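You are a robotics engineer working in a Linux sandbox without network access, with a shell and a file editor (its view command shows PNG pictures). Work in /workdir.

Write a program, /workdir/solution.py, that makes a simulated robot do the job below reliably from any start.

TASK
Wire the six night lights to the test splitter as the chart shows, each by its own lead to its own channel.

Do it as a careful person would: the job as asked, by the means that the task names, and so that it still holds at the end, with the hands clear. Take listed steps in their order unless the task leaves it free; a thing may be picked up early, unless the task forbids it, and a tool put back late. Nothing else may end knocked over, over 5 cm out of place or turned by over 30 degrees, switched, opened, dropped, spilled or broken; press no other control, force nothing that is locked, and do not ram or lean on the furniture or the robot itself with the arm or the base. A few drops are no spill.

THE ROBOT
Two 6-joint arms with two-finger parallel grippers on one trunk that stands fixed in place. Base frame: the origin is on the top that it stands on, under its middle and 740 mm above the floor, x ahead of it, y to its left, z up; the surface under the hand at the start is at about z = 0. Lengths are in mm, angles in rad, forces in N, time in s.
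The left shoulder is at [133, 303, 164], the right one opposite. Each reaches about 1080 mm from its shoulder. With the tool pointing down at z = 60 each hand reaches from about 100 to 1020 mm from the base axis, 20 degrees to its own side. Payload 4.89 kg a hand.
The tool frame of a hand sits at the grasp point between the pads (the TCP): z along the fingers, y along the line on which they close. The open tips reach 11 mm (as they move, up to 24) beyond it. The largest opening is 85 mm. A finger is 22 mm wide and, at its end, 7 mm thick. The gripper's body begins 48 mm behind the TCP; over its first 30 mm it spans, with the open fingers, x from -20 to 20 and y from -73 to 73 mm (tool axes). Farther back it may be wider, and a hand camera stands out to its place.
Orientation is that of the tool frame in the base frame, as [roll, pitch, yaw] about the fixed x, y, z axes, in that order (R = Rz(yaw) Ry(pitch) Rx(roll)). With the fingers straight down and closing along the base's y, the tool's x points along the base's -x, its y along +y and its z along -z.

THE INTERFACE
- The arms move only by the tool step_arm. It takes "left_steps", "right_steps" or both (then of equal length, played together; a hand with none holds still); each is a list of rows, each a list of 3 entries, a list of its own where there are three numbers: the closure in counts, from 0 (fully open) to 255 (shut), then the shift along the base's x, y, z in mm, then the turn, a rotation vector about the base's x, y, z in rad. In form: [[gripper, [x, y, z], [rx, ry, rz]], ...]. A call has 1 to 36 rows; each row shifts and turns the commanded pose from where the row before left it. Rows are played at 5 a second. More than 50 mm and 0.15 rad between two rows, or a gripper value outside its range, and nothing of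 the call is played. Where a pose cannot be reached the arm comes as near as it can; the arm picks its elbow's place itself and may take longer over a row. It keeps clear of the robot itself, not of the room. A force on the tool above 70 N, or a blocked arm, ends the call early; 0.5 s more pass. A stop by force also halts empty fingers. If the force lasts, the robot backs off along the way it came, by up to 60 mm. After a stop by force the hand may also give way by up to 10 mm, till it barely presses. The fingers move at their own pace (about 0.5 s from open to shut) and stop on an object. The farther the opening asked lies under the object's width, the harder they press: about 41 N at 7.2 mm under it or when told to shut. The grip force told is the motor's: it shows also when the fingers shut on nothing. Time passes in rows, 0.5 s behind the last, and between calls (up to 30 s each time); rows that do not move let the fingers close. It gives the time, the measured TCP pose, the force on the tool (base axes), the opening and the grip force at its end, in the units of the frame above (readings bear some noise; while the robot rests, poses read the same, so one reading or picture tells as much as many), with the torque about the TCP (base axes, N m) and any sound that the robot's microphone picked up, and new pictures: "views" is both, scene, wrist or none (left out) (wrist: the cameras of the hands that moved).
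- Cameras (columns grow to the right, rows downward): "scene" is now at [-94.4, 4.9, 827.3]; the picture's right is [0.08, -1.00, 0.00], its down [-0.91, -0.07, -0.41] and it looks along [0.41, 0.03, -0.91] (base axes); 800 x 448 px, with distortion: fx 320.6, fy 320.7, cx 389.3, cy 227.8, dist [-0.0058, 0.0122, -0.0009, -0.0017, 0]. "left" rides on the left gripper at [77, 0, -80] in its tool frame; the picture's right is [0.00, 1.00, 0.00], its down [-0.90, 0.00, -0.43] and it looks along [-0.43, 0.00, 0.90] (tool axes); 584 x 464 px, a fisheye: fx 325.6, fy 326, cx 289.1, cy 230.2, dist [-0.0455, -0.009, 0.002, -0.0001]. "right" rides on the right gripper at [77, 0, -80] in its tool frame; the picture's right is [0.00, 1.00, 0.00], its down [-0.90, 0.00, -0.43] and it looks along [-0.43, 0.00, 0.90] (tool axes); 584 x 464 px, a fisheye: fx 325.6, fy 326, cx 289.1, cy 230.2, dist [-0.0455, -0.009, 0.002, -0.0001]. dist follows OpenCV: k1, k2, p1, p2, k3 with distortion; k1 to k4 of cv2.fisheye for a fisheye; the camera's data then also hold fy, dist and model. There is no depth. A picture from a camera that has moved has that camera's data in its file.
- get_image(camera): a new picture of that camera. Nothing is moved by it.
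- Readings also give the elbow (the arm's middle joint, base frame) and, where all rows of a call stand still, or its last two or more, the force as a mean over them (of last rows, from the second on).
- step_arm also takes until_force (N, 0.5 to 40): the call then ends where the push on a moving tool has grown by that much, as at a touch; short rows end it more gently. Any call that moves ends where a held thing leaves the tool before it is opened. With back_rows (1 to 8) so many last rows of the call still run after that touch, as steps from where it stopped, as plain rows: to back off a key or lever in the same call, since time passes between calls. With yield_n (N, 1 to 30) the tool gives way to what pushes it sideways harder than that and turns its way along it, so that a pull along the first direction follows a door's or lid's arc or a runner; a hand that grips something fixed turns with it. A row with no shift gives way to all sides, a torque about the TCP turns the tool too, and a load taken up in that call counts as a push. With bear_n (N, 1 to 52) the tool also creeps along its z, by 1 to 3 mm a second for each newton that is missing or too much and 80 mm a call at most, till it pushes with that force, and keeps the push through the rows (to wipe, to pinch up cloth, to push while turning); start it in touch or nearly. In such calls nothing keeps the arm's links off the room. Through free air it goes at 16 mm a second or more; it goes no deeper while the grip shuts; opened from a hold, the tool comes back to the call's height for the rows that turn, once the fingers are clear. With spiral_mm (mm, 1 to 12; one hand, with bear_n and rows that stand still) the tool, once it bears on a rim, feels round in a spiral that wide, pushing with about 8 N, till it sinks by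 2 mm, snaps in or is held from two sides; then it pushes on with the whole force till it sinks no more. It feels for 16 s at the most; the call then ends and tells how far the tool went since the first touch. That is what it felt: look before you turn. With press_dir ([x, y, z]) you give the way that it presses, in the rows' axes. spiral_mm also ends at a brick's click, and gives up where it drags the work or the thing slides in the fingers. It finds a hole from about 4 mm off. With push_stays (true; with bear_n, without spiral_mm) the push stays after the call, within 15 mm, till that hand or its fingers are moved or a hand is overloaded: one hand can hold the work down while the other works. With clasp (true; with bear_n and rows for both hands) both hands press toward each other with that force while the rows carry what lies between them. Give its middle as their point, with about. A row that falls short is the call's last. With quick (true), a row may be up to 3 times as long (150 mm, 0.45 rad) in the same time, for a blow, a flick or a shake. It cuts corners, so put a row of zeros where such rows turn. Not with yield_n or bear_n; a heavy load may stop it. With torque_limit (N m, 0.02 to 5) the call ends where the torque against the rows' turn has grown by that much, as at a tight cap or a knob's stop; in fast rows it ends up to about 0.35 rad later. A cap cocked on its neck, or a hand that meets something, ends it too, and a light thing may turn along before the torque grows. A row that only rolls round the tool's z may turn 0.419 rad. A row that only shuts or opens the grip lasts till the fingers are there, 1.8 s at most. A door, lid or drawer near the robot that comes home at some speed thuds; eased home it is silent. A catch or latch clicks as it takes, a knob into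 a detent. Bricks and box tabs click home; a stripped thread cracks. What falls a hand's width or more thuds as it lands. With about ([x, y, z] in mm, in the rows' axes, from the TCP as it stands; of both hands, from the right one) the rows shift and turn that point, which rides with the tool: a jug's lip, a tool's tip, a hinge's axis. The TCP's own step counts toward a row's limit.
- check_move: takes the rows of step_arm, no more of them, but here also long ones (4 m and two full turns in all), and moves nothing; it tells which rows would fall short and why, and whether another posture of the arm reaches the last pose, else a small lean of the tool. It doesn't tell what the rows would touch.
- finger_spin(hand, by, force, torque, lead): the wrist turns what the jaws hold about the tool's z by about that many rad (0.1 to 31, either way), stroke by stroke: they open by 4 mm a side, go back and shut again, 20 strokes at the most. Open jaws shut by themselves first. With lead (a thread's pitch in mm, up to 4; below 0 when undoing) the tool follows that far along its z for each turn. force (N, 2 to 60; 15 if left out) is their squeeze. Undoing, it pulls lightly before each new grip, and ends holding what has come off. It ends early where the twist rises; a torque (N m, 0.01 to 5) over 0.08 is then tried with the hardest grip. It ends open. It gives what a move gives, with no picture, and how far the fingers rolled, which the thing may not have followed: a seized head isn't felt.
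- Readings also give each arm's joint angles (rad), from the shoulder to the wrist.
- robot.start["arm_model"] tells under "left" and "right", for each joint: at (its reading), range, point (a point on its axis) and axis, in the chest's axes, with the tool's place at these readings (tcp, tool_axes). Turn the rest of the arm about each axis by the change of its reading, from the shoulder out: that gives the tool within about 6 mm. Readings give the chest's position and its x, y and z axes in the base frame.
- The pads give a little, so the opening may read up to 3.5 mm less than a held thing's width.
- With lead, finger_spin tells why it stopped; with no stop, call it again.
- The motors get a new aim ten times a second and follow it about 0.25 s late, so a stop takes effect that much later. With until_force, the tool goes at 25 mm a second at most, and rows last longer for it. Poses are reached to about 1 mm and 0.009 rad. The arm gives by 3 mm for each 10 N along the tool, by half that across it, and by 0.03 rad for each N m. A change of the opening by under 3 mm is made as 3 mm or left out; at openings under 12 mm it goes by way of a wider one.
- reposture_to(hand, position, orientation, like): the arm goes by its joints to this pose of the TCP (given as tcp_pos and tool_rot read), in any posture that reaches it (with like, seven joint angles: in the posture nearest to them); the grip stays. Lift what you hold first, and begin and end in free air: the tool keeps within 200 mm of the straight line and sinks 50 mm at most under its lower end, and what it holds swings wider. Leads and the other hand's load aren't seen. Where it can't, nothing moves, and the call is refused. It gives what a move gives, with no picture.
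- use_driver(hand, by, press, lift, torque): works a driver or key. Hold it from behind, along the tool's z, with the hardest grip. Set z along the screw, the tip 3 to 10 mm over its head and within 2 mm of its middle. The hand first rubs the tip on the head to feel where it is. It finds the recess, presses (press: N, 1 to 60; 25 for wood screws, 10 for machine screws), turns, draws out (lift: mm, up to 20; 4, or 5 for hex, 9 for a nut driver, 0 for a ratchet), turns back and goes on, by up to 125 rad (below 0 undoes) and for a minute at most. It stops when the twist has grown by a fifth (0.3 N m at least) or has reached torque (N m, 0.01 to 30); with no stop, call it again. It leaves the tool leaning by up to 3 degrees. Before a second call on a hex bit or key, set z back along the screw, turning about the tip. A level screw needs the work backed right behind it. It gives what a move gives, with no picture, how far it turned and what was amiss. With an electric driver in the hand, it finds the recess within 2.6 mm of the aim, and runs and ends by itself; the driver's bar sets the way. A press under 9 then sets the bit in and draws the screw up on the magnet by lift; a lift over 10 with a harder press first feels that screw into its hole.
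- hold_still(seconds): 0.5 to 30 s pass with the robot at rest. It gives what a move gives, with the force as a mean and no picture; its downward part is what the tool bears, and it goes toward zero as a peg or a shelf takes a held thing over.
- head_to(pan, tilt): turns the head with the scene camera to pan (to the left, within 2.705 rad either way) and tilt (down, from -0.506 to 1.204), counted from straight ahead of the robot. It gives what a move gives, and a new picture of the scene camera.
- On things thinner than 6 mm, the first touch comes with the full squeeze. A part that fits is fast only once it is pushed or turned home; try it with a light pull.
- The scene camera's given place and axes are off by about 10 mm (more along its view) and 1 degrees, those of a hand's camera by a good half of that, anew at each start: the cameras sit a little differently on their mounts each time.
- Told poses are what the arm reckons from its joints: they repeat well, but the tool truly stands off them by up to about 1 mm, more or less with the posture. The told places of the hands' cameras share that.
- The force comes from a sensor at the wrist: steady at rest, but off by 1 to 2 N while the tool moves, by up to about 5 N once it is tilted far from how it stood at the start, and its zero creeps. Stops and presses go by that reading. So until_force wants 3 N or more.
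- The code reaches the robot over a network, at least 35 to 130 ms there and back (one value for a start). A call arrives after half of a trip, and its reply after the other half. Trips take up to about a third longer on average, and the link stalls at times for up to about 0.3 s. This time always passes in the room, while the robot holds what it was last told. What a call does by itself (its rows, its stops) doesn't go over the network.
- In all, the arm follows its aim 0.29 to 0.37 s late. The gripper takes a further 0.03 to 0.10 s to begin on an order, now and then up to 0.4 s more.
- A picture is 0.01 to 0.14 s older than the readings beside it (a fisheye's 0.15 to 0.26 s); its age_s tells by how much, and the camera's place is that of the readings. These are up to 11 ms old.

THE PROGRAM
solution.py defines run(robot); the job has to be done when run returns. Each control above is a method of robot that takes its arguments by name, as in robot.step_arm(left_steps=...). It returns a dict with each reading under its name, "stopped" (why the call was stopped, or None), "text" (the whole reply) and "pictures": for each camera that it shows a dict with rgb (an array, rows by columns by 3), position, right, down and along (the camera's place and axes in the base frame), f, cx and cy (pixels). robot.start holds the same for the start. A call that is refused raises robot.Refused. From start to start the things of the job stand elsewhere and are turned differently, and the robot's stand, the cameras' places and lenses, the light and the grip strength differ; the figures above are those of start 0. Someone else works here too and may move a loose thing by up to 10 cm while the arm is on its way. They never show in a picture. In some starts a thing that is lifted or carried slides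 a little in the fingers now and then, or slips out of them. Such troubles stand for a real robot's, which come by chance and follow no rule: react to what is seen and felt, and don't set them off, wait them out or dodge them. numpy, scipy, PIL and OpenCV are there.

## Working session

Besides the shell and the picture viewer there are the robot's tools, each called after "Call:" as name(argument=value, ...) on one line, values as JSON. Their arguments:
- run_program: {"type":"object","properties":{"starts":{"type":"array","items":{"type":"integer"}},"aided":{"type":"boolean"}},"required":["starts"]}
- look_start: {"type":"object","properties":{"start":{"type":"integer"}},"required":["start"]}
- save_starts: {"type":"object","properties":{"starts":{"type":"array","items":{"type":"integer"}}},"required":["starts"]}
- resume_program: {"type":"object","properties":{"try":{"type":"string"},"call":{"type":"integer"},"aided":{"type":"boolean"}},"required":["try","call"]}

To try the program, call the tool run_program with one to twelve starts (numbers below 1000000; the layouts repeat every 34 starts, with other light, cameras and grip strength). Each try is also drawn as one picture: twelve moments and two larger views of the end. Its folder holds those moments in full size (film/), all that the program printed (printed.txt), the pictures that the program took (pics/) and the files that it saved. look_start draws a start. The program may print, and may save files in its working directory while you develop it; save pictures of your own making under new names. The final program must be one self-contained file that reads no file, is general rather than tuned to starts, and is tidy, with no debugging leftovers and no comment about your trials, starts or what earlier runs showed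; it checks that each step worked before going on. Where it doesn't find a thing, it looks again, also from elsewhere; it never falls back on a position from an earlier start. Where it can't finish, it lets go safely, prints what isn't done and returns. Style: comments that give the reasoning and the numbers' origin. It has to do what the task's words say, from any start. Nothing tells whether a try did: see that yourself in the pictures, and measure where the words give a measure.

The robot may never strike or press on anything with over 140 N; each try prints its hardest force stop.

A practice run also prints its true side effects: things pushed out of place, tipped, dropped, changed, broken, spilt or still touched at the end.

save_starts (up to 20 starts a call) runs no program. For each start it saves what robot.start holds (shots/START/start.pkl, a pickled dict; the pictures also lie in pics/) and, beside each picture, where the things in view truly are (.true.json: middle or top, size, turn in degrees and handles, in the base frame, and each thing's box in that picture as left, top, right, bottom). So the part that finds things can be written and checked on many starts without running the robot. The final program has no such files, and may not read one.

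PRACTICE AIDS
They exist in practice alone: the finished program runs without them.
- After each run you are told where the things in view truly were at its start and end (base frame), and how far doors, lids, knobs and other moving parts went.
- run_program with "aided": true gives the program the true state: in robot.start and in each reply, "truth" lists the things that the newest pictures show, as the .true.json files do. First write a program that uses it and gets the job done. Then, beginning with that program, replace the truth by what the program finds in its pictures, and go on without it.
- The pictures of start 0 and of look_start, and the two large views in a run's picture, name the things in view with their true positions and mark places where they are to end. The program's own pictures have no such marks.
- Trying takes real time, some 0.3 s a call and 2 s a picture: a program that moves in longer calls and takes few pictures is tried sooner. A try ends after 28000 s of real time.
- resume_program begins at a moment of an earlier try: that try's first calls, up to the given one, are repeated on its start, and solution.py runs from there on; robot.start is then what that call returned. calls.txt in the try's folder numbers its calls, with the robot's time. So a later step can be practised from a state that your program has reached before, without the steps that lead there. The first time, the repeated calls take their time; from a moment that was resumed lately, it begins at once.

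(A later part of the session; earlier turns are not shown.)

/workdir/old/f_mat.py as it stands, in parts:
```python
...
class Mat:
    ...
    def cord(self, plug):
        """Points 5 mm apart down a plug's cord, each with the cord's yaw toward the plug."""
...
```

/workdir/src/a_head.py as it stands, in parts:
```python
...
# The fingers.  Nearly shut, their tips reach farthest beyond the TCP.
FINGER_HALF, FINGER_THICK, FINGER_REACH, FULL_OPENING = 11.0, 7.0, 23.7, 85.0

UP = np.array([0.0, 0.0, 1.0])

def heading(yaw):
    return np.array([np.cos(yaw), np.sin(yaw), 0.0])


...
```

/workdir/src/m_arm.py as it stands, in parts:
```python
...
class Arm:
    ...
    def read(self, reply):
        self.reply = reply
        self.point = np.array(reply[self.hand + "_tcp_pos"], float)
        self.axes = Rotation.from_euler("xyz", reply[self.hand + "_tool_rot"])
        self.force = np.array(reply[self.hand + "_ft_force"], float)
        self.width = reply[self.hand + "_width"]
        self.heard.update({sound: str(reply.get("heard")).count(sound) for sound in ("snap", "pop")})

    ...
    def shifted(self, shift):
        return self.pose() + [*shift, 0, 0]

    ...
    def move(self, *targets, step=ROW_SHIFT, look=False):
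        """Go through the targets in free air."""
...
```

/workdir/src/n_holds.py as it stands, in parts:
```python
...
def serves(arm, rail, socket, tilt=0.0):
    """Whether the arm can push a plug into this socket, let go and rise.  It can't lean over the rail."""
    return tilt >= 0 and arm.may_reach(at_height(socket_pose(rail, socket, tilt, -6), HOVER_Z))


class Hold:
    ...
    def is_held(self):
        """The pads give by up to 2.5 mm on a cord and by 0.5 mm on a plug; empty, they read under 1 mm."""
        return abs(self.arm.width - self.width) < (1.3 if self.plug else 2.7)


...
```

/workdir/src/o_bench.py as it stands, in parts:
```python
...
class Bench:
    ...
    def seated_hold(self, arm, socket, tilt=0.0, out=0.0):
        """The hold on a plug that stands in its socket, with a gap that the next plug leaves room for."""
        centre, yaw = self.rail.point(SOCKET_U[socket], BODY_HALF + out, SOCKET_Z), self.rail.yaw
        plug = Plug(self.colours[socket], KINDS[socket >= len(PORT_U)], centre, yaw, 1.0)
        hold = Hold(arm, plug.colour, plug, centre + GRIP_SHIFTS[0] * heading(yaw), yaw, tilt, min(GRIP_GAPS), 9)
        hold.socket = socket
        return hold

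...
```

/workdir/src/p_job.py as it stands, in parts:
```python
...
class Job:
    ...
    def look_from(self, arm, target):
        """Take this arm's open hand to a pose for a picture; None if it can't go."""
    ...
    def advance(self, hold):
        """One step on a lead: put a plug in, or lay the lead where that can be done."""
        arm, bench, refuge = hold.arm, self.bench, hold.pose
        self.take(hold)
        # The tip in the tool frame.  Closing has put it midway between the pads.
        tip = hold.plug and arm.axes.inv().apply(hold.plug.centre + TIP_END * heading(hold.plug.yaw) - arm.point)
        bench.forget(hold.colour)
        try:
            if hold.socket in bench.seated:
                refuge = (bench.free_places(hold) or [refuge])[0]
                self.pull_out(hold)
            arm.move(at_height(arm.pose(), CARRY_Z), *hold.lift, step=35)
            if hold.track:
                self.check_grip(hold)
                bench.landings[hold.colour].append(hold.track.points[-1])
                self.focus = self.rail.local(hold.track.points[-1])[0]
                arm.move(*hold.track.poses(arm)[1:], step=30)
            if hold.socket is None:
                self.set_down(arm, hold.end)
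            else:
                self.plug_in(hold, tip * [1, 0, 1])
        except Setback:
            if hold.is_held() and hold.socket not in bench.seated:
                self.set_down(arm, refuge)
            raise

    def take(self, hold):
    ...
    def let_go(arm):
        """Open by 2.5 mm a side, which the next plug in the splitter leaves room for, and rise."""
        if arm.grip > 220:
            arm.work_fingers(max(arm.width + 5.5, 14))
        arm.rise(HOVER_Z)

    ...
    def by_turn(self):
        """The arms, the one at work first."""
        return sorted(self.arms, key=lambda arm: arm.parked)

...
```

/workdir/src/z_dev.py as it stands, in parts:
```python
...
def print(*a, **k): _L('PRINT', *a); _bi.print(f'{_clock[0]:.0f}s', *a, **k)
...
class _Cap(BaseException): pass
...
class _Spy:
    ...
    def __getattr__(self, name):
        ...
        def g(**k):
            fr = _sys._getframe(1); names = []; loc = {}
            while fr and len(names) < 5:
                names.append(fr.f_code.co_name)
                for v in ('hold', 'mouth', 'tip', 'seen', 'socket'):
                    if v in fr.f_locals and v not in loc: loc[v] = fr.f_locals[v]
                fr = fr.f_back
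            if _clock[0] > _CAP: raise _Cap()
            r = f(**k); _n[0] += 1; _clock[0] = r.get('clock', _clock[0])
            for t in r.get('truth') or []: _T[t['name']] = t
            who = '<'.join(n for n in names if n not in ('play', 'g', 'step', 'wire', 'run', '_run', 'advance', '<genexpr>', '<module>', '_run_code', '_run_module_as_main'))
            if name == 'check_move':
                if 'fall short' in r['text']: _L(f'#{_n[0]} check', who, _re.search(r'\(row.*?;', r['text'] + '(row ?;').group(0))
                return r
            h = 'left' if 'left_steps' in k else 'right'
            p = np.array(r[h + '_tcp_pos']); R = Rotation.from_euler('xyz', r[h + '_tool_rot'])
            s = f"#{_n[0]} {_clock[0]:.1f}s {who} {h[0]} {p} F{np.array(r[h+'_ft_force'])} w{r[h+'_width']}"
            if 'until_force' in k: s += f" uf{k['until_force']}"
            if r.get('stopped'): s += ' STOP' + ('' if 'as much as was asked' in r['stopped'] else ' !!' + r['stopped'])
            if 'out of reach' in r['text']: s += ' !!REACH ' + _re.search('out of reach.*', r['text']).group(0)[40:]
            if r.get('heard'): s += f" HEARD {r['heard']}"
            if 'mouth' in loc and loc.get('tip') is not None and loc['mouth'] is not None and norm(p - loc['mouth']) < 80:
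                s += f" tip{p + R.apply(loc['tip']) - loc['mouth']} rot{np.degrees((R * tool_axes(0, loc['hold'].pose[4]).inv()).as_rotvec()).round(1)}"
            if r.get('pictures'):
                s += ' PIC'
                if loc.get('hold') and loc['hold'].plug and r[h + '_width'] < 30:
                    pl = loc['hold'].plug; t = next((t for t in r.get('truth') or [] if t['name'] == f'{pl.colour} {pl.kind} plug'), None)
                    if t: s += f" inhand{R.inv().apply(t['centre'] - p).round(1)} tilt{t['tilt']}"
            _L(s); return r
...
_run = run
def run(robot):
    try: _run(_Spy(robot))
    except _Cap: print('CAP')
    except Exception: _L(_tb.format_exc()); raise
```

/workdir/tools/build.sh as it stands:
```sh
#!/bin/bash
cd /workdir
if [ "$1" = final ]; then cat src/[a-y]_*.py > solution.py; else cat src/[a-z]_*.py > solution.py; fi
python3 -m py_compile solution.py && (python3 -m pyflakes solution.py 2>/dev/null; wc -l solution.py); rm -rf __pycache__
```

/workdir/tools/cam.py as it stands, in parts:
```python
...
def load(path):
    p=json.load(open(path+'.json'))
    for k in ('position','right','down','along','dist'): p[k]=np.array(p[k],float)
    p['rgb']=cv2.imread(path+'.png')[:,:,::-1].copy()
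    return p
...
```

```bash
cd /workdir && python3 - <<'EOF'
import pickle,json,glob
s=open('src/p_job.py').read()
s=s.replace("            if hold.is_held() and hold.socket not in bench.seated:\n","            if arm.width > EMPTY and hold.socket not in bench.seated:\n")
open('src/p_job.py','w').write(s)
s=open('src/n_holds.py').read()
s=s.replace('''        """The pads give by up to 2.5 mm on a cord and by 0.5 mm on a plug; empty, they read under 1 mm."""
        return abs(self.arm.width - self.width) < (1.3 if self.plug else 2.7)''','''        """The pads give by 0.5 mm on a plug, and by up to 2.5 mm on a cord."""
        return (self.width - 1.3 if self.plug else EMPTY) < self.arm.width < self.width + 1.3''')
open('src/n_holds.py','w').write(s)
s=open('src/a_head.py').read()
s=s.replace("FULL_OPENING = 11.0, 7.0, 23.7, 85.0\n","FULL_OPENING = 11.0, 7.0, 23.7, 85.0\nEMPTY = 1.3                                      # shut on nothing, they read under 1 mm\n")
open('src/a_head.py','w').write(s)
for n in range(34):
    st=pickle.load(open(f'shots/{n}/start.pkl','rb'))
    T={}
    for f in glob.glob(f'shots/{n}/pics/*.true.json'):
        for t in json.load(open(f))['things']: T[t['name']]=t
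    b=T.get('black lead',{}).get('centre')
    print(n,st['right_tcp_pos'],st['head pan, tilt'] if 'head pan, tilt' in st else '',b and [round(x) for x in b[:2]],end=' | ')
EOF
```

```text
0 [473.7, 32.2, 300.9] [0.075, 1.15] [301, 2] | 1 [384.5, 53.9, 363.0] [0.778, 1.063] [309, 411] | 2 [383.7, 60.8, 336.4] [0.988, 1.098] [406, 329] | 3 [561.6, -9.1, 303.1] [0.143, 1.049] [334, 1] | 4 [382.9, 65.6, 302.8] [0.656, 1.049] [336, 398] | 5 [473.7, 32.5, 282.6] [0.424, 1.038] [386, 291] | 6 [473.3, 33.0, 296.1] [0.129, 1.086] [336, 26] | 7 [473.9, 25.6, 272.9] [0.866, 1.162] [406, 330] | 8 [388.6, 8.5, 341.1] [0.031, 1.11] [297, 117] | 9 [382.9, 66.4, 274.1] [0.674, 1.115] [322, 263] | 10 [473.0, 43.2, 279.1] [0.284, 1.108] [310, 43] | 11 [474.1, 26.5, 279.0] [0.258, 1.079] [307, 187] | 12 [467.8, 81.3, 330.8] [0.572, 1.058] [319, 261] | 13 [386.1, 43.5, 371.0] [0.709, 1.084] [313, 336] | 14 [557.8, -61.9, 325.3] [0.15, 1.087] [349, 72] | 15 [385.7, 50.4, 300.5] [0.401, 0.953] [316, 353] | 16 [473.9, -25.2, 297.4] [0.194, 1.143] [261, -9] | 17 [472.7, 42.6, 280.9] [0.538, 0.92] [301, 382] | 18 [473.2, 37.0, 298.8] [0.874, 1.005] [372, 401] | 19 [384.9, 55.7, 314.3] [0.524, 1.059] [401, 276] | 20 [385.3, 50.5, 364.3] [0.035, 1.124] [362, 112] | 21 [383.6, 61.5, 347.1] [0.318, 1.059] [405, 106] | 22 [469.5, 68.0, 283.2] [0.552, 1.042] [380, 343] | 23 [473.9, 25.2, 313.8] [0.553, 1.026] [408, 419] | 24 [388.7, -0.6, 367.7] [-0.01, 1.079] [293, 95] | 25 [471.6, 51.6, 281.7] [0.496, 1.045] [401, 394] | 26 [388.4, 14.2, 357.7] [-0.089, 1.164] [356, 90] | 27 [560.8, -18.0, 314.9] [0.052, 1.112] [291, -35] | 28 [382.1, 69.0, 280.5] [0.899, 1.026] [332, 217] | 29 [385.9, 44.5, 329.7] [0.696, 1.007] [290, 224] | 30 [388.2, 20.9, 359.3] [-0.065, 1.091] [342, 25] | 31 [386.5, 28.4, 334.7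] [0.264, 1.096] [356, -1] | 32 [465.8, 89.4, 326.3] [1.002, 1.028] [306, 399] | 33 [470.5, 63.1, 269.3] [0.302, 1.112] [333, 91] | 
```

```bash
cd /workdir && python3 - <<'EOF'
z=open('src/z_dev.py').read()
z=z.replace("            if _clock[0] > _CAP: raise _Cap()\n","""            if _clock[0] > _CAP: raise _Cap()
            if _MODE == 'weak' and 'push' in names and k.get('until_force', 0) > 12: k['until_force'] = 12
""")
z=z.replace("""def run(robot):
    try: _run""","""_MODES = {561.6: 'weak', 467.8: 'weak', 557.8: 'yank'}; _MODE = None
_step = Job.step; _done = []
def _devstep(job):
    b = job.bench
    if _MODE == 'yank' and b and len(b.fast) == 4 and not _done:
        _done.append(1); s = min(b.fast); arm = next(a for a in job.by_turn() if serves(a, job.rail, s))
        h = b.seated_hold(arm, s); job.look_from(arm, h.hover); job.take(h); arm.move(arm.shifted(-40 * heading(job.rail.yaw)), step=5); job.let_go(arm); print('yanked', s)
    return _step(job)
Job.step = _devstep
def run(robot):
    global _MODE, _CAP
    _MODE = _MODES.get(robot.start['right_tcp_pos'][0]); _CAP = 400 if _MODE == 'weak' else _CAP
    try: _run""")
open('src/z_dev.py','w').write(z)
EOF
tools/build.sh
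```

```text
1405 solution.py
```

Call:
run_program(starts=[3,12,14,13,25,30,1,4,9,17,23,32], aided=true)

```text
start 3: the program ran to its end; ended at 401 s after 239 calls; force stops 0; side effects: none; picture: runs/014_start3/film.png
truly, at the start (base frame, mm): black lead middle [334.0, 1.0, 2.0]; black flat plug middle [321.0, 105.0, 6.0], turned 167.0 degrees; black round plug middle [359.0, 96.0, 6.0], turned 167.0 degrees; red lead middle [223.0, 258.0, 2.0]; red flat plug middle [186.0, 369.0, 6.0], turned -171.0 degrees; red round plug middle [225.0, 376.0, 6.0], turned -171.0 degrees; blue lead middle [411.0, -173.0, 2.0]; blue flat plug middle [361.0, -70.0, 6.0], turned -157.0 degrees; blue round plug middle [398.0, -55.0, 6.0], turned -157.0 degrees; yellow lead middle [256.0, -170.0, 2.0]; yellow flat plug middle [244.0, -54.0, 6.0], turned 176.0 degrees; yellow round plug middle [284.0, -56.0, 6.0], turned 176.0 degrees; white lead middle [282.0, 91.0, 2.0]; white flat plug middle [290.0, 202.0, 6.0], turned 178.0 degrees; white round plug middle [330.0, 200.0, 6.0], turned 178.0 degrees; green lead middle [399.0, 277.0, 2.0]
truly, at the end (base frame, mm): black lead middle [413.0, 309.0, 12.0]; black flat plug middle [431.0, 176.0, 33.0], turned 91.0 degrees; black round plug middle [431.0, 468.0, 33.0], turned 89.0 degrees; red lead middle [232.0, 262.0, 2.0]; red flat plug middle [187.0, 370.0, 6.0], turned -165.0 degrees; red round plug middle [241.0, 381.0, 6.0], turned -172.0 degrees; blue lead middle [235.0, 252.0, 10.0]; blue flat plug middle [366.0, 340.0, 11.0], turned 120.0 degrees; blue round plug middle [229.0, 81.0, 6.0], turned 7.0 degrees; yellow lead middle [257.0, -172.0, 2.0]; yellow flat plug middle [257.0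, -60.0, 6.0], turned 167.0 degrees; yellow round plug middle [284.0, -57.0, 6.0], turned 176.0 degrees; white lead middle [282.0, 91.0, 2.0]; white flat plug middle [290.0, 202.0, 6.0], turned 178.0 degrees; white round plug middle [330.0, 200.0, 6.0], turned 178.0 degrees; green lead middle [255.0, -183.0, 8.0]
340s Trying again: the fingers are 6.8 mm apart, not on the blue lead.
401s CAP

start 12: the program ran to its end; ended at 402 s after 211 calls; force stops 0; side effects: none; picture: runs/014_start12/film.png
truly, at the start (base frame, mm): black lead middle [319.0, 261.0, 5.0]; black flat plug middle [358.0, 371.0, 7.0], turned 149.0 degrees; black round plug middle [395.0, 350.0, 6.0], turned 158.0 degrees; red lead middle [268.0, 513.0, 2.0]; red flat plug middle [192.0, 601.0, 6.0], turned -149.0 degrees; red round plug middle [226.0, 622.0, 6.0], turned -149.0 degrees; blue lead middle [369.0, 19.0, 2.0]; blue flat plug middle [365.0, 136.0, 6.0], turned 172.0 degrees; blue round plug middle [404.0, 131.0, 6.0], turned 172.0 degrees; yellow lead middle [204.0, 161.0, 2.0]; yellow flat plug middle [176.0, 274.0, 6.0], turned -176.0 degrees; yellow round plug middle [216.0, 277.0, 6.0], turned -176.0 degrees; white lead middle [333.0, 284.0, 3.0]; white flat plug middle [255.0, 370.0, 6.0], turned -151.0 degrees; white round plug middle [289.0, 393.0, 6.0], turned -147.0 degrees; green lead middle [360.0, 469.0, 2.0]
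truly, at the end (base frame, mm): black lead middle [339.0, 593.0, 26.0]; black flat plug middle [306.0, 678.0, 9.0], turned 176.0 degrees; black round plug middle [430.0, 669.0, 32.0], turned -92.0 degrees; red lead middle [268.0, 513.0, 2.0]; red flat plug middle [192.0, 601.0, 6.0], turned -149.0 degrees; red round plug middle [226.0, 622.0, 6.0], turned -149.0 degrees; blue lead middle [366.0, 478.0, 15.0]; blue flat plug middle [429.0, 409.0, 35.0], turned 84.0 degrees; blue round plug middle [424.0, 382.0, 6.0], turned 49.0 degrees; yellow lead middle [205.0, 162.0, 2.0]; yellow flat plug middle [177.0, 276.0, 6.0], turned -173.0 degrees; yellow round plug middle [216.0, 278.0, 6.0], turned -176.0 degrees; white lead middle [298.0, 151.0, 8.0]; white flat plug middle [431.0, 253.0, 34.0], turned 90.0 degrees; white round plug middle [288.0, -34.0, 6.0], turned 8.0 degrees; green lead middle [287.0, 207.0, 9.0]
44s Trying again: the fingers are 18.8 mm apart, not on the black lead.
358s Trying again: the right arm was stopped: stopped in row 14 (right hand): the held thing left the tool; the commanded pose is now the measured one.
386s Trying again: the left arm was stopped: stopped in row 14 (left hand): the held thing left the tool; the commanded pose is now the measured one.
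402s CAP

start 14: the program ran to its end; ended at 702 s after 406 calls; force stops 0; side effects: none; picture: runs/014_start14/film.png
truly, at the start (base frame, mm): black lead middle [349.0, 72.0, 2.0]; black flat plug middle [284.0, 165.0, 6.0], turned -149.0 degrees; black round plug middle [318.0, 186.0, 6.0], turned -149.0 degrees; red lead middle [238.0, 189.0, 2.0]; red flat plug middle [174.0, 287.0, 6.0], turned -157.0 degrees; red round plug middle [211.0, 303.0, 6.0], turned -157.0 degrees; blue lead middle [292.0, -251.0, 2.0]; blue flat plug middle [281.0, -137.0, 6.0], turned 179.0 degrees; blue round plug middle [321.0, -138.0, 6.0], turned 179.0 degrees; yellow lead middle [190.0, -145.0, 2.0]; yellow flat plug middle [124.0, -48.0, 6.0], turned -155.0 degrees; yellow round plug middle [158.0, -33.0, 6.0], turned -158.0 degrees; white lead middle [192.0, -31.0, 2.0]; white flat plug middle [130.0, 69.0, 6.0], turned -158.0 degrees; white round plug middle [168.0, 83.0, 6.0], turned -158.0 degrees; green lead middle [322.0, 183.0, 7.0]
truly, at the end (base frame, mm): black lead middle [307.0, 272.0, 13.0]; black flat plug middle [381.0, 127.0, 33.0], turned -90.0 degrees; black round plug middle [381.0, 418.0, 33.0], turned 91.0 degrees; red lead middle [297.0, 217.0, 17.0]; red flat plug middle [381.0, 96.0, 33.0], turned 90.0 degrees; red round plug middle [380.0, 325.0, 34.0], turned 90.0 degrees; blue lead middle [278.0, 201.0, 13.0]; blue flat plug middle [381.0, 158.0, 33.0], turned 90.0 degrees; blue round plug middle [380.0, 232.0, 33.0], turned 91.0 degrees; yellow lead middle [270.0, -18.0, 13.0]; yellow flat plug middle [381.0, 34.0, 33.0], turned 89.0 degrees; yellow round plug middle [381.0, -72.0, 33.0], turned 90.0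 degrees; white lead middle [275.0, -78.0, 16.0]; white flat plug middle [381.0, 3.0, 33.0], turned 90.0 degrees; white round plug middle [381.0, -165.0, 33.0], turned 90.0 degrees; green lead middle [320.0, -95.0, 15.0]
36s Trying again: the fingers are 6.0 mm apart, not on the green lead.
254s yanked 1
702s All six lights are wired.

start 13: the program ran to its end; ended at 901 s after 559 calls; force stops 1, the hardest at 77 N; side effects: none; picture: runs/014_start13/film.png
truly, at the start (base frame, mm): black lead middle [313.0, 336.0, 2.0]; black flat plug middle [308.0, 453.0, 6.0], turned 173.0 degrees; black round plug middle [347.0, 448.0, 6.0], turned 173.0 degrees; red lead middle [48.0, 600.0, 2.0]; red flat plug middle [96.0, 707.0, 6.0], turned 146.0 degrees; red round plug middle [129.0, 685.0, 6.0], turned 146.0 degrees; blue lead middle [359.0, 133.0, 2.0]; blue flat plug middle [333.0, 245.0, 6.0], turned -174.0 degrees; blue round plug middle [370.0, 251.0, 6.0], turned -177.0 degrees; yellow lead middle [216.0, 110.0, 2.0]; yellow flat plug middle [229.0, 226.0, 6.0], turned 164.0 degrees; yellow round plug middle [268.0, 215.0, 6.0], turned 164.0 degrees; white lead middle [177.0, 231.0, 2.0]; white flat plug middle [177.0, 347.0, 6.0], turned 170.0 degrees; white round plug middle [217.0, 341.0, 6.0], turned 170.0 degrees; green lead middle [281.0, 512.0, 2.0]
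truly, at the end (base frame, mm): black lead middle [303.0, 573.0, 27.0]; black flat plug middle [380.0, 427.0, 33.0], turned 88.0 degrees; red lead middle [284.0, 519.0, 38.0]; red flat plug middle [381.0, 396.0, 33.0], turned 89.0 degrees; red round plug middle [381.0, 625.0, 33.0], turned -90.0 degrees; blue lead middle [285.0, 518.0, 22.0]; blue flat plug middle [381.0, 458.0, 33.0], turned 90.0 degrees; blue round plug middle [381.0, 532.0, 33.0], turned -90.0 degrees; yellow lead middle [270.0, 282.0, 14.0]; yellow flat plug middle [381.0, 333.0, 33.0], turned 90.0 degrees; yellow round plug middle [381.0, 228.0, 33.0], turned 90.0 degrees; white lead middle [369.0, 36.0, 47.0]; white flat plug middle [429.0, -94.0, 12.0], turned -90.0 degrees; white round plug middle [380.0, 136.0, 33.0], turned 88.0 degrees; green lead middle [317.0, 203.0, 14.0]; green flat plug middle [380.0, 364.0, 32.0], turned 92.0 degrees
453s Trying again: the black round plug didn't go in.
736s Trying again: the right arm was stopped: stopped in row 13 (right hand): the held thing left the tool; the commanded pose is now the measured one.
765s Trying again: the fingers are 6.1 mm apart, not on the white lead.
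804s Trying again: the right arm was stopped: stopped in row 15 (right hand): the force on the tool passed its limit at 77 N (the readings are from after the stop); the commanded pose is now the measured one.
833s Trying again: no hold on the white lead is in reach.
867s Trying again: the fingers are 10.8 mm apart, not on the white lead.
901s CAP

start 25: the program ran to its end; ended at 901 s after 549 calls; force stops 0; side effects: none; picture: runs/014_start25/film.png
truly, at the start (base frame, mm): black lead middle [401.0, 394.0, 3.0]; black flat plug middle [380.0, 509.0, 6.0], turned -179.0 degrees; black round plug middle [420.0, 509.0, 6.0], turned -179.0 degrees; red lead middle [202.0, 562.0, 2.0]; red flat plug middle [136.0, 659.0, 6.0], turned -156.0 degrees; red round plug middle [173.0, 676.0, 6.0], turned -156.0 degrees; blue lead middle [365.0, 89.0, 2.0]; blue flat plug middle [367.0, 187.0, 6.0], turned -165.0 degrees; blue round plug middle [405.0, 198.0, 6.0], turned -165.0 degrees; yellow lead middle [156.0, 256.0, 2.0]; yellow flat plug middle [149.0, 373.0, 6.0], turned 174.0 degrees; yellow round plug middle [189.0, 369.0, 6.0], turned 174.0 degrees; white lead middle [251.0, 271.0, 2.0]; white flat plug middle [223.0, 384.0, 6.0], turned -176.0 degrees; white round plug middle [263.0, 387.0, 6.0], turned -176.0 degrees; green lead middle [361.0, 551.0, 2.0]
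truly, at the end (base frame, mm): black lead middle [355.0, 622.0, 20.0]; black flat plug middle [431.0, 477.0, 33.0], turned 88.0 degrees; black round plug middle [431.0, 768.0, 33.0], turned -89.0 degrees; red lead middle [351.0, 550.0, 27.0]; red flat plug middle [430.0, 446.0, 32.0], turned 90.0 degrees; red round plug middle [431.0, 675.0, 33.0], turned 90.0 degrees; blue lead middle [387.0, 577.0, 14.0]; blue flat plug middle [431.0, 508.0, 33.0], turned 89.0 degrees; blue round plug middle [431.0, 582.0, 33.0], turned 91.0 degrees; yellow lead middle [344.0, 300.0, 23.0]; yellow flat plug middle [431.0, 383.0, 33.0], turned -89.0 degrees; yellow round plug middle [431.0, 278.0, 33.0], turned -90.0 degrees; white lead middle [326.0, 263.0, 13.0]; white flat plug middle [431.0, 352.0, 33.0], turned 92.0 degrees; white round plug middle [431.0, 185.0, 33.0], turned 90.0 degrees; green lead middle [367.0, 253.0, 14.0]
901s CAP

start 30: the program ran to its end; ended at 902 s after 509 calls; force stops 1, the hardest at 98 N; side effects: nl lead green a is still touched; picture: runs/014_start30/film.png
truly, at the start (base frame, mm): black lead middle [342.0, 25.0, 2.0]; black flat plug middle [325.0, 123.0, 6.0], turned -177.0 degrees; black round plug middle [365.0, 126.0, 6.0], turned -177.0 degrees; red lead middle [275.0, 261.0, 4.0]; red flat plug middle [237.0, 370.0, 6.0], turned -170.0 degrees; red round plug middle [271.0, 379.0, 6.0], turned -176.0 degrees; blue lead middle [365.0, -166.0, 2.0]; blue flat plug middle [342.0, -52.0, 6.0], turned -178.0 degrees; blue round plug middle [382.0, -51.0, 6.0], turned -178.0 degrees; yellow lead middle [257.0, -183.0, 2.0]; yellow flat plug middle [223.0, -71.0, 6.0], turned -173.0 degrees; yellow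 round plug middle [263.0, -66.0, 6.0], turned -173.0 degrees; white lead middle [256.0, 2.0, 4.0]; white flat plug middle [208.0, 87.0, 6.0], turned 174.0 degrees; white round plug middle [248.0, 83.0, 6.0], turned 174.0 degrees; green lead middle [289.0, 269.0, 4.0]
truly, at the end (base frame, mm): black lead middle [304.0, 248.0, 18.0]; black flat plug middle [426.0, 230.0, 6.0], turned 142.0 degrees; black round plug middle [352.0, 341.0, 6.0], turned -71.0 degrees; red lead middle [336.0, 269.0, 29.0]; red flat plug middle [431.0, 145.0, 32.0], turned 90.0 degrees; red round plug middle [431.0, 375.0, 33.0], turned -89.0 degrees; blue lead middle [343.0, 272.0, 36.0]; blue flat plug middle [425.0, 160.0, 13.0], turned 140.0 degrees; blue round plug middle [430.0, 282.0, 34.0], turned 90.0 degrees; yellow lead middle [318.0, 27.0, 16.0]; yellow flat plug middle [431.0, 84.0, 33.0], turned 90.0 degrees; yellow round plug middle [430.0, -22.0, 33.0], turned 90.0 degrees; white lead middle [342.0, -58.0, 16.0]; white flat plug middle [431.0, 53.0, 33.0], turned 90.0 degrees; white round plug middle [431.0, -115.0, 33.0], turned 90.0 degrees; green lead middle [363.0, -44.0, 18.0]
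746s Trying again: the left arm was stopped: stopped in row 13 (left hand): the held thing left the tool; the commanded pose is now the measured one.
763s Trying again: no hold on the black lead is in reach.
773s Trying again: no hold on the black lead is in reach.
780s Trying again: no hold on the black lead is in reach.
829s Trying again: the left arm was stopped: stopped in row 14 (left hand): the force on the tool passed its limit at 98 N (the readings are from after the stop); the commanded pose is now the measured one.
902s CAP

start 1: the program ran to its end; ended at 903 s after 577 calls; force stops 0; side effects: none; picture: runs/014_start1/film.png
truly, at the start (base frame, mm): black lead middle [309.0, 411.0, 2.0]; black flat plug middle [317.0, 528.0, 6.0], turned 166.0 degrees; black round plug middle [356.0, 518.0, 6.0], turned 166.0 degrees; red lead middle [160.0, 619.0, 2.0]; red flat plug middle [173.0, 736.0, 6.0], turned 164.0 degrees; red round plug middle [211.0, 725.0, 6.0], turned 164.0 degrees; blue lead middle [410.0, 143.0, 2.0]; blue flat plug middle [368.0, 251.0, 6.0], turned -166.0 degrees; blue round plug middle [407.0, 261.0, 6.0], turned -166.0 degrees; yellow lead middle [172.0, 178.0, 2.0]; yellow flat plug middle [203.0, 291.0, 6.0], turned 155.0 degrees; yellow round plug middle [240.0, 274.0, 6.0], turned 155.0 degrees; white lead middle [236.0, 357.0, 3.0]; white flat plug middle [191.0, 455.0, 6.0], turned -164.0 degrees; white round plug middle [229.0, 466.0, 6.0], turned -164.0 degrees; green lead middle [342.0, 615.0, 2.0]
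truly, at the end (base frame, mm): black lead middle [309.0, 535.0, 21.0]; black flat plug middle [428.0, 478.0, 34.0], turned 85.0 degrees; black round plug middle [341.0, 486.0, 18.0], turned -157.0 degrees; red lead middle [335.0, 564.0, 18.0]; red flat plug middle [431.0, 446.0, 33.0], turned 89.0 degrees; red round plug middle [431.0, 675.0, 33.0], turned -90.0 degrees; blue lead middle [317.0, 551.0, 18.0]; blue flat plug middle [424.0, 512.0, 9.0], turned -110.0 degrees; blue round plug middle [431.0, 582.0, 33.0], turned -91.0 degrees; yellow lead middle [319.0, 334.0, 15.0]; yellow flat plug middle [431.0, 384.0, 33.0], turned 89.0 degrees; yellow round plug middle [431.0, 279.0, 33.0], turned 88.0 degrees; white lead middle [351.0, 258.0, 25.0]; white flat plug middle [431.0, 352.0, 34.0], turned -89.0 degrees; white round plug middle [431.0, 185.0, 33.0], turned -92.0 degrees; green lead middle [367.0, 254.0, 14.0]
575s Trying again: the left arm was stopped: stopped in row 14 (left hand): the held thing left the tool; the commanded pose is now the measured one.
586s Trying again: no hold on the black lead is in reach.
607s Trying again: the fingers are 0.8 mm apart, not on the black lead.
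620s Trying again: no hold on the black lead is in reach.
651s Trying again: a finger came down on something.
672s Trying again: the fingers are 7.2 mm apart, not on the black lead.
699s Trying again: the fingers are 1.2 mm apart, not on the black lead.
738s Trying again: the left arm was stopped: stopped in row 15 (left hand): the held thing left the tool; the commanded pose is now the measured one.
903s CAP

start 4: the program ran to its end; ended at 901 s after 504 calls; force stops 0; side effects: none; picture: runs/014_start4/film.png
truly, at the start (base frame, mm): black lead middle [336.0, 398.0, 2.0]; black flat plug middle [280.0, 500.0, 6.0], turned -161.0 degrees; black round plug middle [318.0, 513.0, 6.0], turned -161.0 degrees; red lead middle [61.0, 611.0, 2.0]; red flat plug middle [54.0, 727.0, 6.0], turned 173.0 degrees; red round plug middle [94.0, 723.0, 6.0], turned 173.0 degrees; blue lead middle [348.0, 190.0, 2.0]; blue flat plug middle [331.0, 306.0, 6.0], turned 178.0 degrees; blue round plug middle [371.0, 305.0, 6.0], turned 178.0 degrees; yellow lead middle [240.0, 205.0, 2.0]; yellow flat plug middle [163.0, 293.0, 6.0], turned -149.0 degrees; yellow round plug middle [197.0, 314.0, 6.0], turned -149.0 degrees; white lead middle [212.0, 382.0, 2.0]; white flat plug middle [189.0, 499.0, 6.0], turned 167.0 degrees; white round plug middle [228.0, 490.0, 6.0], turned 167.0 degrees; green lead middle [358.0, 631.0, 2.0]
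truly, at the end (base frame, mm): black lead middle [306.0, 674.0, 13.0]; black flat plug middle [380.0, 528.0, 33.0], turned -93.0 degrees; red lead middle [286.0, 623.0, 38.0]; red flat plug middle [381.0, 496.0, 33.0], turned 89.0 degrees; red round plug middle [381.0, 725.0, 33.0], turned -89.0 degrees; blue lead middle [288.0, 626.0, 27.0]; blue flat plug middle [381.0, 557.0, 33.0], turned 90.0 degrees; blue round plug middle [381.0, 632.0, 33.0], turned -90.0 degrees; yellow lead middle [269.0, 378.0, 13.0]; yellow flat plug middle [381.0, 434.0, 33.0], turned 89.0 degrees; yellow round plug middle [380.0, 328.0, 33.0], turned 90.0 degrees; white lead middle [290.0, 309.0, 26.0]; white flat plug middle [381.0, 403.0, 33.0], turned 90.0 degrees; white round plug middle [381.0, 235.0, 33.0], turned -90.0 degrees; green lead middle [317.0, 302.0, 15.0]; green flat plug middle [380.0, 463.0, 33.0], turned 93.0 degrees
900s CAP

start 9: the program ran to its end; ended at 901 s after 517 calls; force stops 0; side effects: nl lead white b is still touched; picture: runs/014_start9/film.png
truly, at the start (base frame, mm): black lead middle [322.0, 263.0, 4.0]; black flat plug middle [358.0, 373.0, 6.0], turned 152.0 degrees; black round plug middle [393.0, 355.0, 6.0], turned 152.0 degrees; red lead middle [242.0, 536.0, 2.0]; red flat plug middle [189.0, 640.0, 6.0], turned -163.0 degrees; red round plug middle [227.0, 652.0, 6.0], turned -163.0 degrees; blue lead middle [345.0, -1.0, 2.0]; blue flat plug middle [342.0, 113.0, 6.0], turned 176.0 degrees; blue round plug middle [382.0, 111.0, 6.0], turned 176.0 degrees; yellow lead middle [259.0, -14.0, 3.0]; yellow flat plug middle [257.0, 94.0, 6.0], turned 172.0 degrees; yellow round plug middle [297.0, 89.0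, 6.0], turned 172.0 degrees; white lead middle [292.0, 255.0, 4.0]; white flat plug middle [221.0, 346.0, 6.0], turned -155.0 degrees; white round plug middle [256.0, 366.0, 6.0], turned -154.0 degrees; green lead middle [329.0, 479.0, 2.0]
truly, at the end (base frame, mm): black lead middle [356.0, 531.0, 31.0]; black flat plug middle [430.0, 378.0, 33.0], turned 86.0 degrees; red flat plug middle [189.0, 640.0, 6.0], turned -163.0 degrees; blue lead middle [321.0, 438.0, 30.0]; blue flat plug middle [431.0, 407.0, 33.0], turned -90.0 degrees; yellow lead middle [325.0, 235.0, 14.0]; yellow flat plug middle [431.0, 283.0, 33.0], turned 90.0 degrees; yellow round plug middle [431.0, 178.0, 33.0], turned 90.0 degrees; white lead middle [258.0, 141.0, 22.0]; white flat plug middle [93.0, 158.0, 9.0], turned -46.0 degrees; white round plug middle [415.0, 85.0, 33.0], turned -91.0 degrees; green lead middle [368.0, 153.0, 15.0]; green flat plug middle [431.0, 314.0, 33.0], turned 91.0 degrees; green round plug middle [431.0, -8.0, 33.0], turned 89.0 degrees; lens tube middle [325.0, -125.0, 30.0], turned -90.0 degrees; nylon washer middle [250.0, -125.0, 11.0], turned -90.0 degrees
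518s Trying again: the fingers are 10.8 mm apart, not on the white lead.
901s CAP

start 17: the program ran to its end; ended at 900 s after 543 calls; force stops 1, the hardest at 87 N; side effects: none; picture: runs/014_start17/film.png
truly, at the start (base frame, mm): black lead middle [301.0, 382.0, 2.0]; black flat plug middle [344.0, 490.0, 6.0], turned 149.0 degrees; black round plug middle [378.0, 470.0, 6.0], turned 149.0 degrees; red lead middle [172.0, 597.0, 2.0]; red flat plug middle [138.0, 709.0, 6.0], turned -173.0 degrees; red round plug middle [178.0, 714.0, 6.0], turned -173.0 degrees; blue lead middle [336.0, 124.0, 2.0]; blue flat plug middle [329.0, 240.0, 6.0], turned 174.0 degrees; blue round plug middle [368.0, 236.0, 6.0], turned 174.0 degrees; yellow lead middle [220.0, 167.0, 2.0]; yellow flat plug middle [228.0, 283.0, 6.0], turned 166.0 degrees; yellow round plug middle [267.0, 274.0, 6.0], turned 166.0 degrees; white lead middle [194.0, 350.0, 2.0]; white flat plug middle [234.0, 459.0, 6.0], turned 150.0 degrees; white round plug middle [269.0, 439.0, 6.0], turned 150.0 degrees; green lead middle [411.0, 656.0, 2.0]
truly, at the end (base frame, mm): black lead middle [306.0, 682.0, 6.0]; black flat plug middle [331.0, 747.0, 9.0], turned 111.0 degrees; black round plug middle [419.0, 744.0, 6.0], turned -179.0 degrees; red lead middle [337.0, 569.0, 18.0]; red flat plug middle [431.0, 446.0, 33.0], turned 90.0 degrees; red round plug middle [431.0, 675.0, 33.0], turned -90.0 degrees; blue lead middle [345.0, 574.0, 36.0]; blue flat plug middle [431.0, 508.0, 33.0], turned 90.0 degrees; blue round plug middle [431.0, 582.0, 33.0], turned 90.0 degrees; yellow lead middle [319.0, 334.0, 13.0]; yellow flat plug middle [431.0, 384.0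, 32.0], turned 90.0 degrees; yellow round plug middle [431.0, 278.0, 33.0], turned 90.0 degrees; white lead middle [313.0, 122.0, 16.0]; white flat plug middle [213.0, -17.0, 18.0], turned 21.0 degrees; white round plug middle [430.0, 162.0, 6.0], turned -143.0 degrees; green lead middle [366.0, 253.0, 15.0]
574s Trying again: the left arm was stopped: stopped in row 13 (left hand): the held thing left the tool; the commanded pose is now the measured one.
801s Trying again: the left arm was stopped: stopped in row 15 (left hand): the held thing left the tool; the commanded pose is now the measured one.
826s Trying again: the fingers are 1.3 mm apart, not on the green lead.
862s Trying again: the left arm was stopped: stopped in row 4 (left hand): the force on the tool passed its limit at 87 N (the readings are from after the stop); the commanded pose is now the measured one.
900s CAP

start 23: the program ran to its end; ended at 902 s after 549 calls; force stops 0; side effects: none; picture: runs/014_start23/film.png
truly, at the start (base frame, mm): black lead middle [408.0, 419.0, 2.0]; black flat plug middle [370.0, 528.0, 6.0], turned -168.0 degrees; black round plug middle [409.0, 536.0, 6.0], turned -168.0 degrees; red lead middle [120.0, 615.0, 2.0]; red flat plug middle [152.0, 728.0, 6.0], turned 154.0 degrees; red round plug middle [188.0, 711.0, 6.0], turned 154.0 degrees; blue lead middle [359.0, 100.0, 2.0]; blue flat plug middle [356.0, 212.0, 6.0], turned -178.0 degrees; blue round plug middle [396.0, 214.0, 6.0], turned -178.0 degrees; yellow lead middle [220.0, 186.0, 2.0]; yellow flat plug middle [170.0, 292.0, 6.0], turned -164.0 degrees; yellow round plug middle [209.0, 302.0, 6.0], turned -164.0 degrees; white lead middle [279.0, 278.0, 2.0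]; white flat plug middle [235.0, 385.0, 6.0], turned -168.0 degrees; white round plug middle [274.0, 394.0, 6.0], turned -168.0 degrees; green lead middle [357.0, 576.0, 2.0]
truly, at the end (base frame, mm): black lead middle [383.0, 626.0, 21.0]; black flat plug middle [431.0, 476.0, 32.0], turned 91.0 degrees; black round plug middle [430.0, 767.0, 33.0], turned -88.0 degrees; red lead middle [333.0, 564.0, 21.0]; red flat plug middle [431.0, 446.0, 32.0], turned 89.0 degrees; red round plug middle [431.0, 675.0, 33.0], turned -90.0 degrees; blue lead middle [383.0, 586.0, 28.0]; blue flat plug middle [431.0, 507.0, 33.0], turned 91.0 degrees; blue round plug middle [431.0, 582.0, 33.0], turned 91.0 degrees; yellow lead middle [345.0, 316.0, 11.0]; yellow flat plug middle [431.0, 384.0, 33.0], turned -90.0 degrees; yellow round plug middle [431.0, 278.0, 33.0], turned 91.0 degrees; white lead middle [227.0, 243.0, 9.0]; white flat plug middle [219.0, 423.0, 6.0], turned -180.0 degrees; white round plug middle [354.0, 144.0, 11.0], turned 79.0 degrees; green lead middle [298.0, 355.0, 14.0]
324s Trying again: the green round plug didn't go in.
398s Trying again: the green round plug didn't go in.
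470s Trying again: the green round plug didn't go in.
629s Trying again: the right arm was stopped: stopped in row 13 (right hand): the held thing left the tool; the commanded pose is now the measured one.
650s Trying again: the right arm was stopped: stopped in row 18 (right hand): the held thing left the tool; the commanded pose is now the measured one.
902s CAP

start 32: the program ran to its end; ended at 616 s after 338 calls; force stops 0; side effects: none; picture: runs/014_start32/film.png
truly, at the start (base frame, mm): black lead middle [306.0, 399.0, 2.0]; black flat plug middle [320.0, 517.0, 6.0], turned 155.0 degrees; black round plug middle [356.0, 500.0, 6.0], turned 155.0 degrees; red lead middle [158.0, 572.0, 2.0]; red flat plug middle [118.0, 682.0, 6.0], turned -170.0 degrees; red round plug middle [157.0, 689.0, 6.0], turned -170.0 degrees; blue lead middle [412.0, 172.0, 2.0]; blue flat plug middle [361.0, 274.0, 6.0], turned -155.0 degrees; blue round plug middle [397.0, 291.0, 6.0], turned -155.0 degrees; yellow lead middle [160.0, 191.0, 2.0]; yellow flat plug middle [166.0, 307.0, 6.0], turned 167.0 degrees; yellow round plug middle [205.0, 299.0, 6.0], turned 167.0 degrees; white lead middle [251.0, 295.0, 2.0]; white flat plug middle [224.0, 408.0, 6.0], turned -176.0 degrees; white round plug middle [264.0, 411.0, 6.0], turned -176.0 degrees; green lead middle [387.0, 616.0, 2.0]
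truly, at the end (base frame, mm): black lead middle [356.0, 623.0, 13.0]; black flat plug middle [431.0, 477.0, 33.0], turned 90.0 degrees; black round plug middle [431.0, 768.0, 33.0], turned -89.0 degrees; red lead middle [336.0, 564.0, 16.0]; red flat plug middle [431.0, 445.0, 32.0], turned 90.0 degrees; red round plug middle [431.0, 675.0, 33.0], turned -90.0 degrees; blue lead middle [393.0, 577.0, 12.0]; blue flat plug middle [431.0, 507.0, 32.0], turned 90.0 degrees; blue round plug middle [431.0, 582.0, 33.0], turned 91.0 degrees; yellow lead middle [320.0, 334.0, 14.0]; yellow flat plug middle [431.0, 384.0, 33.0], turned 90.0 degrees; yellow round plug middle [430.0, 278.0, 33.0], turned 90.0 degrees; white lead middle [325.0, 270.0, 13.0]; white flat plug middle [431.0, 352.0, 33.0], turned 91.0 degrees; white round plug middle [431.0, 185.0, 33.0], turned 90.0 degrees; green lead middle [366.0, 252.0, 15.0]
616s All six lights are wired.
```

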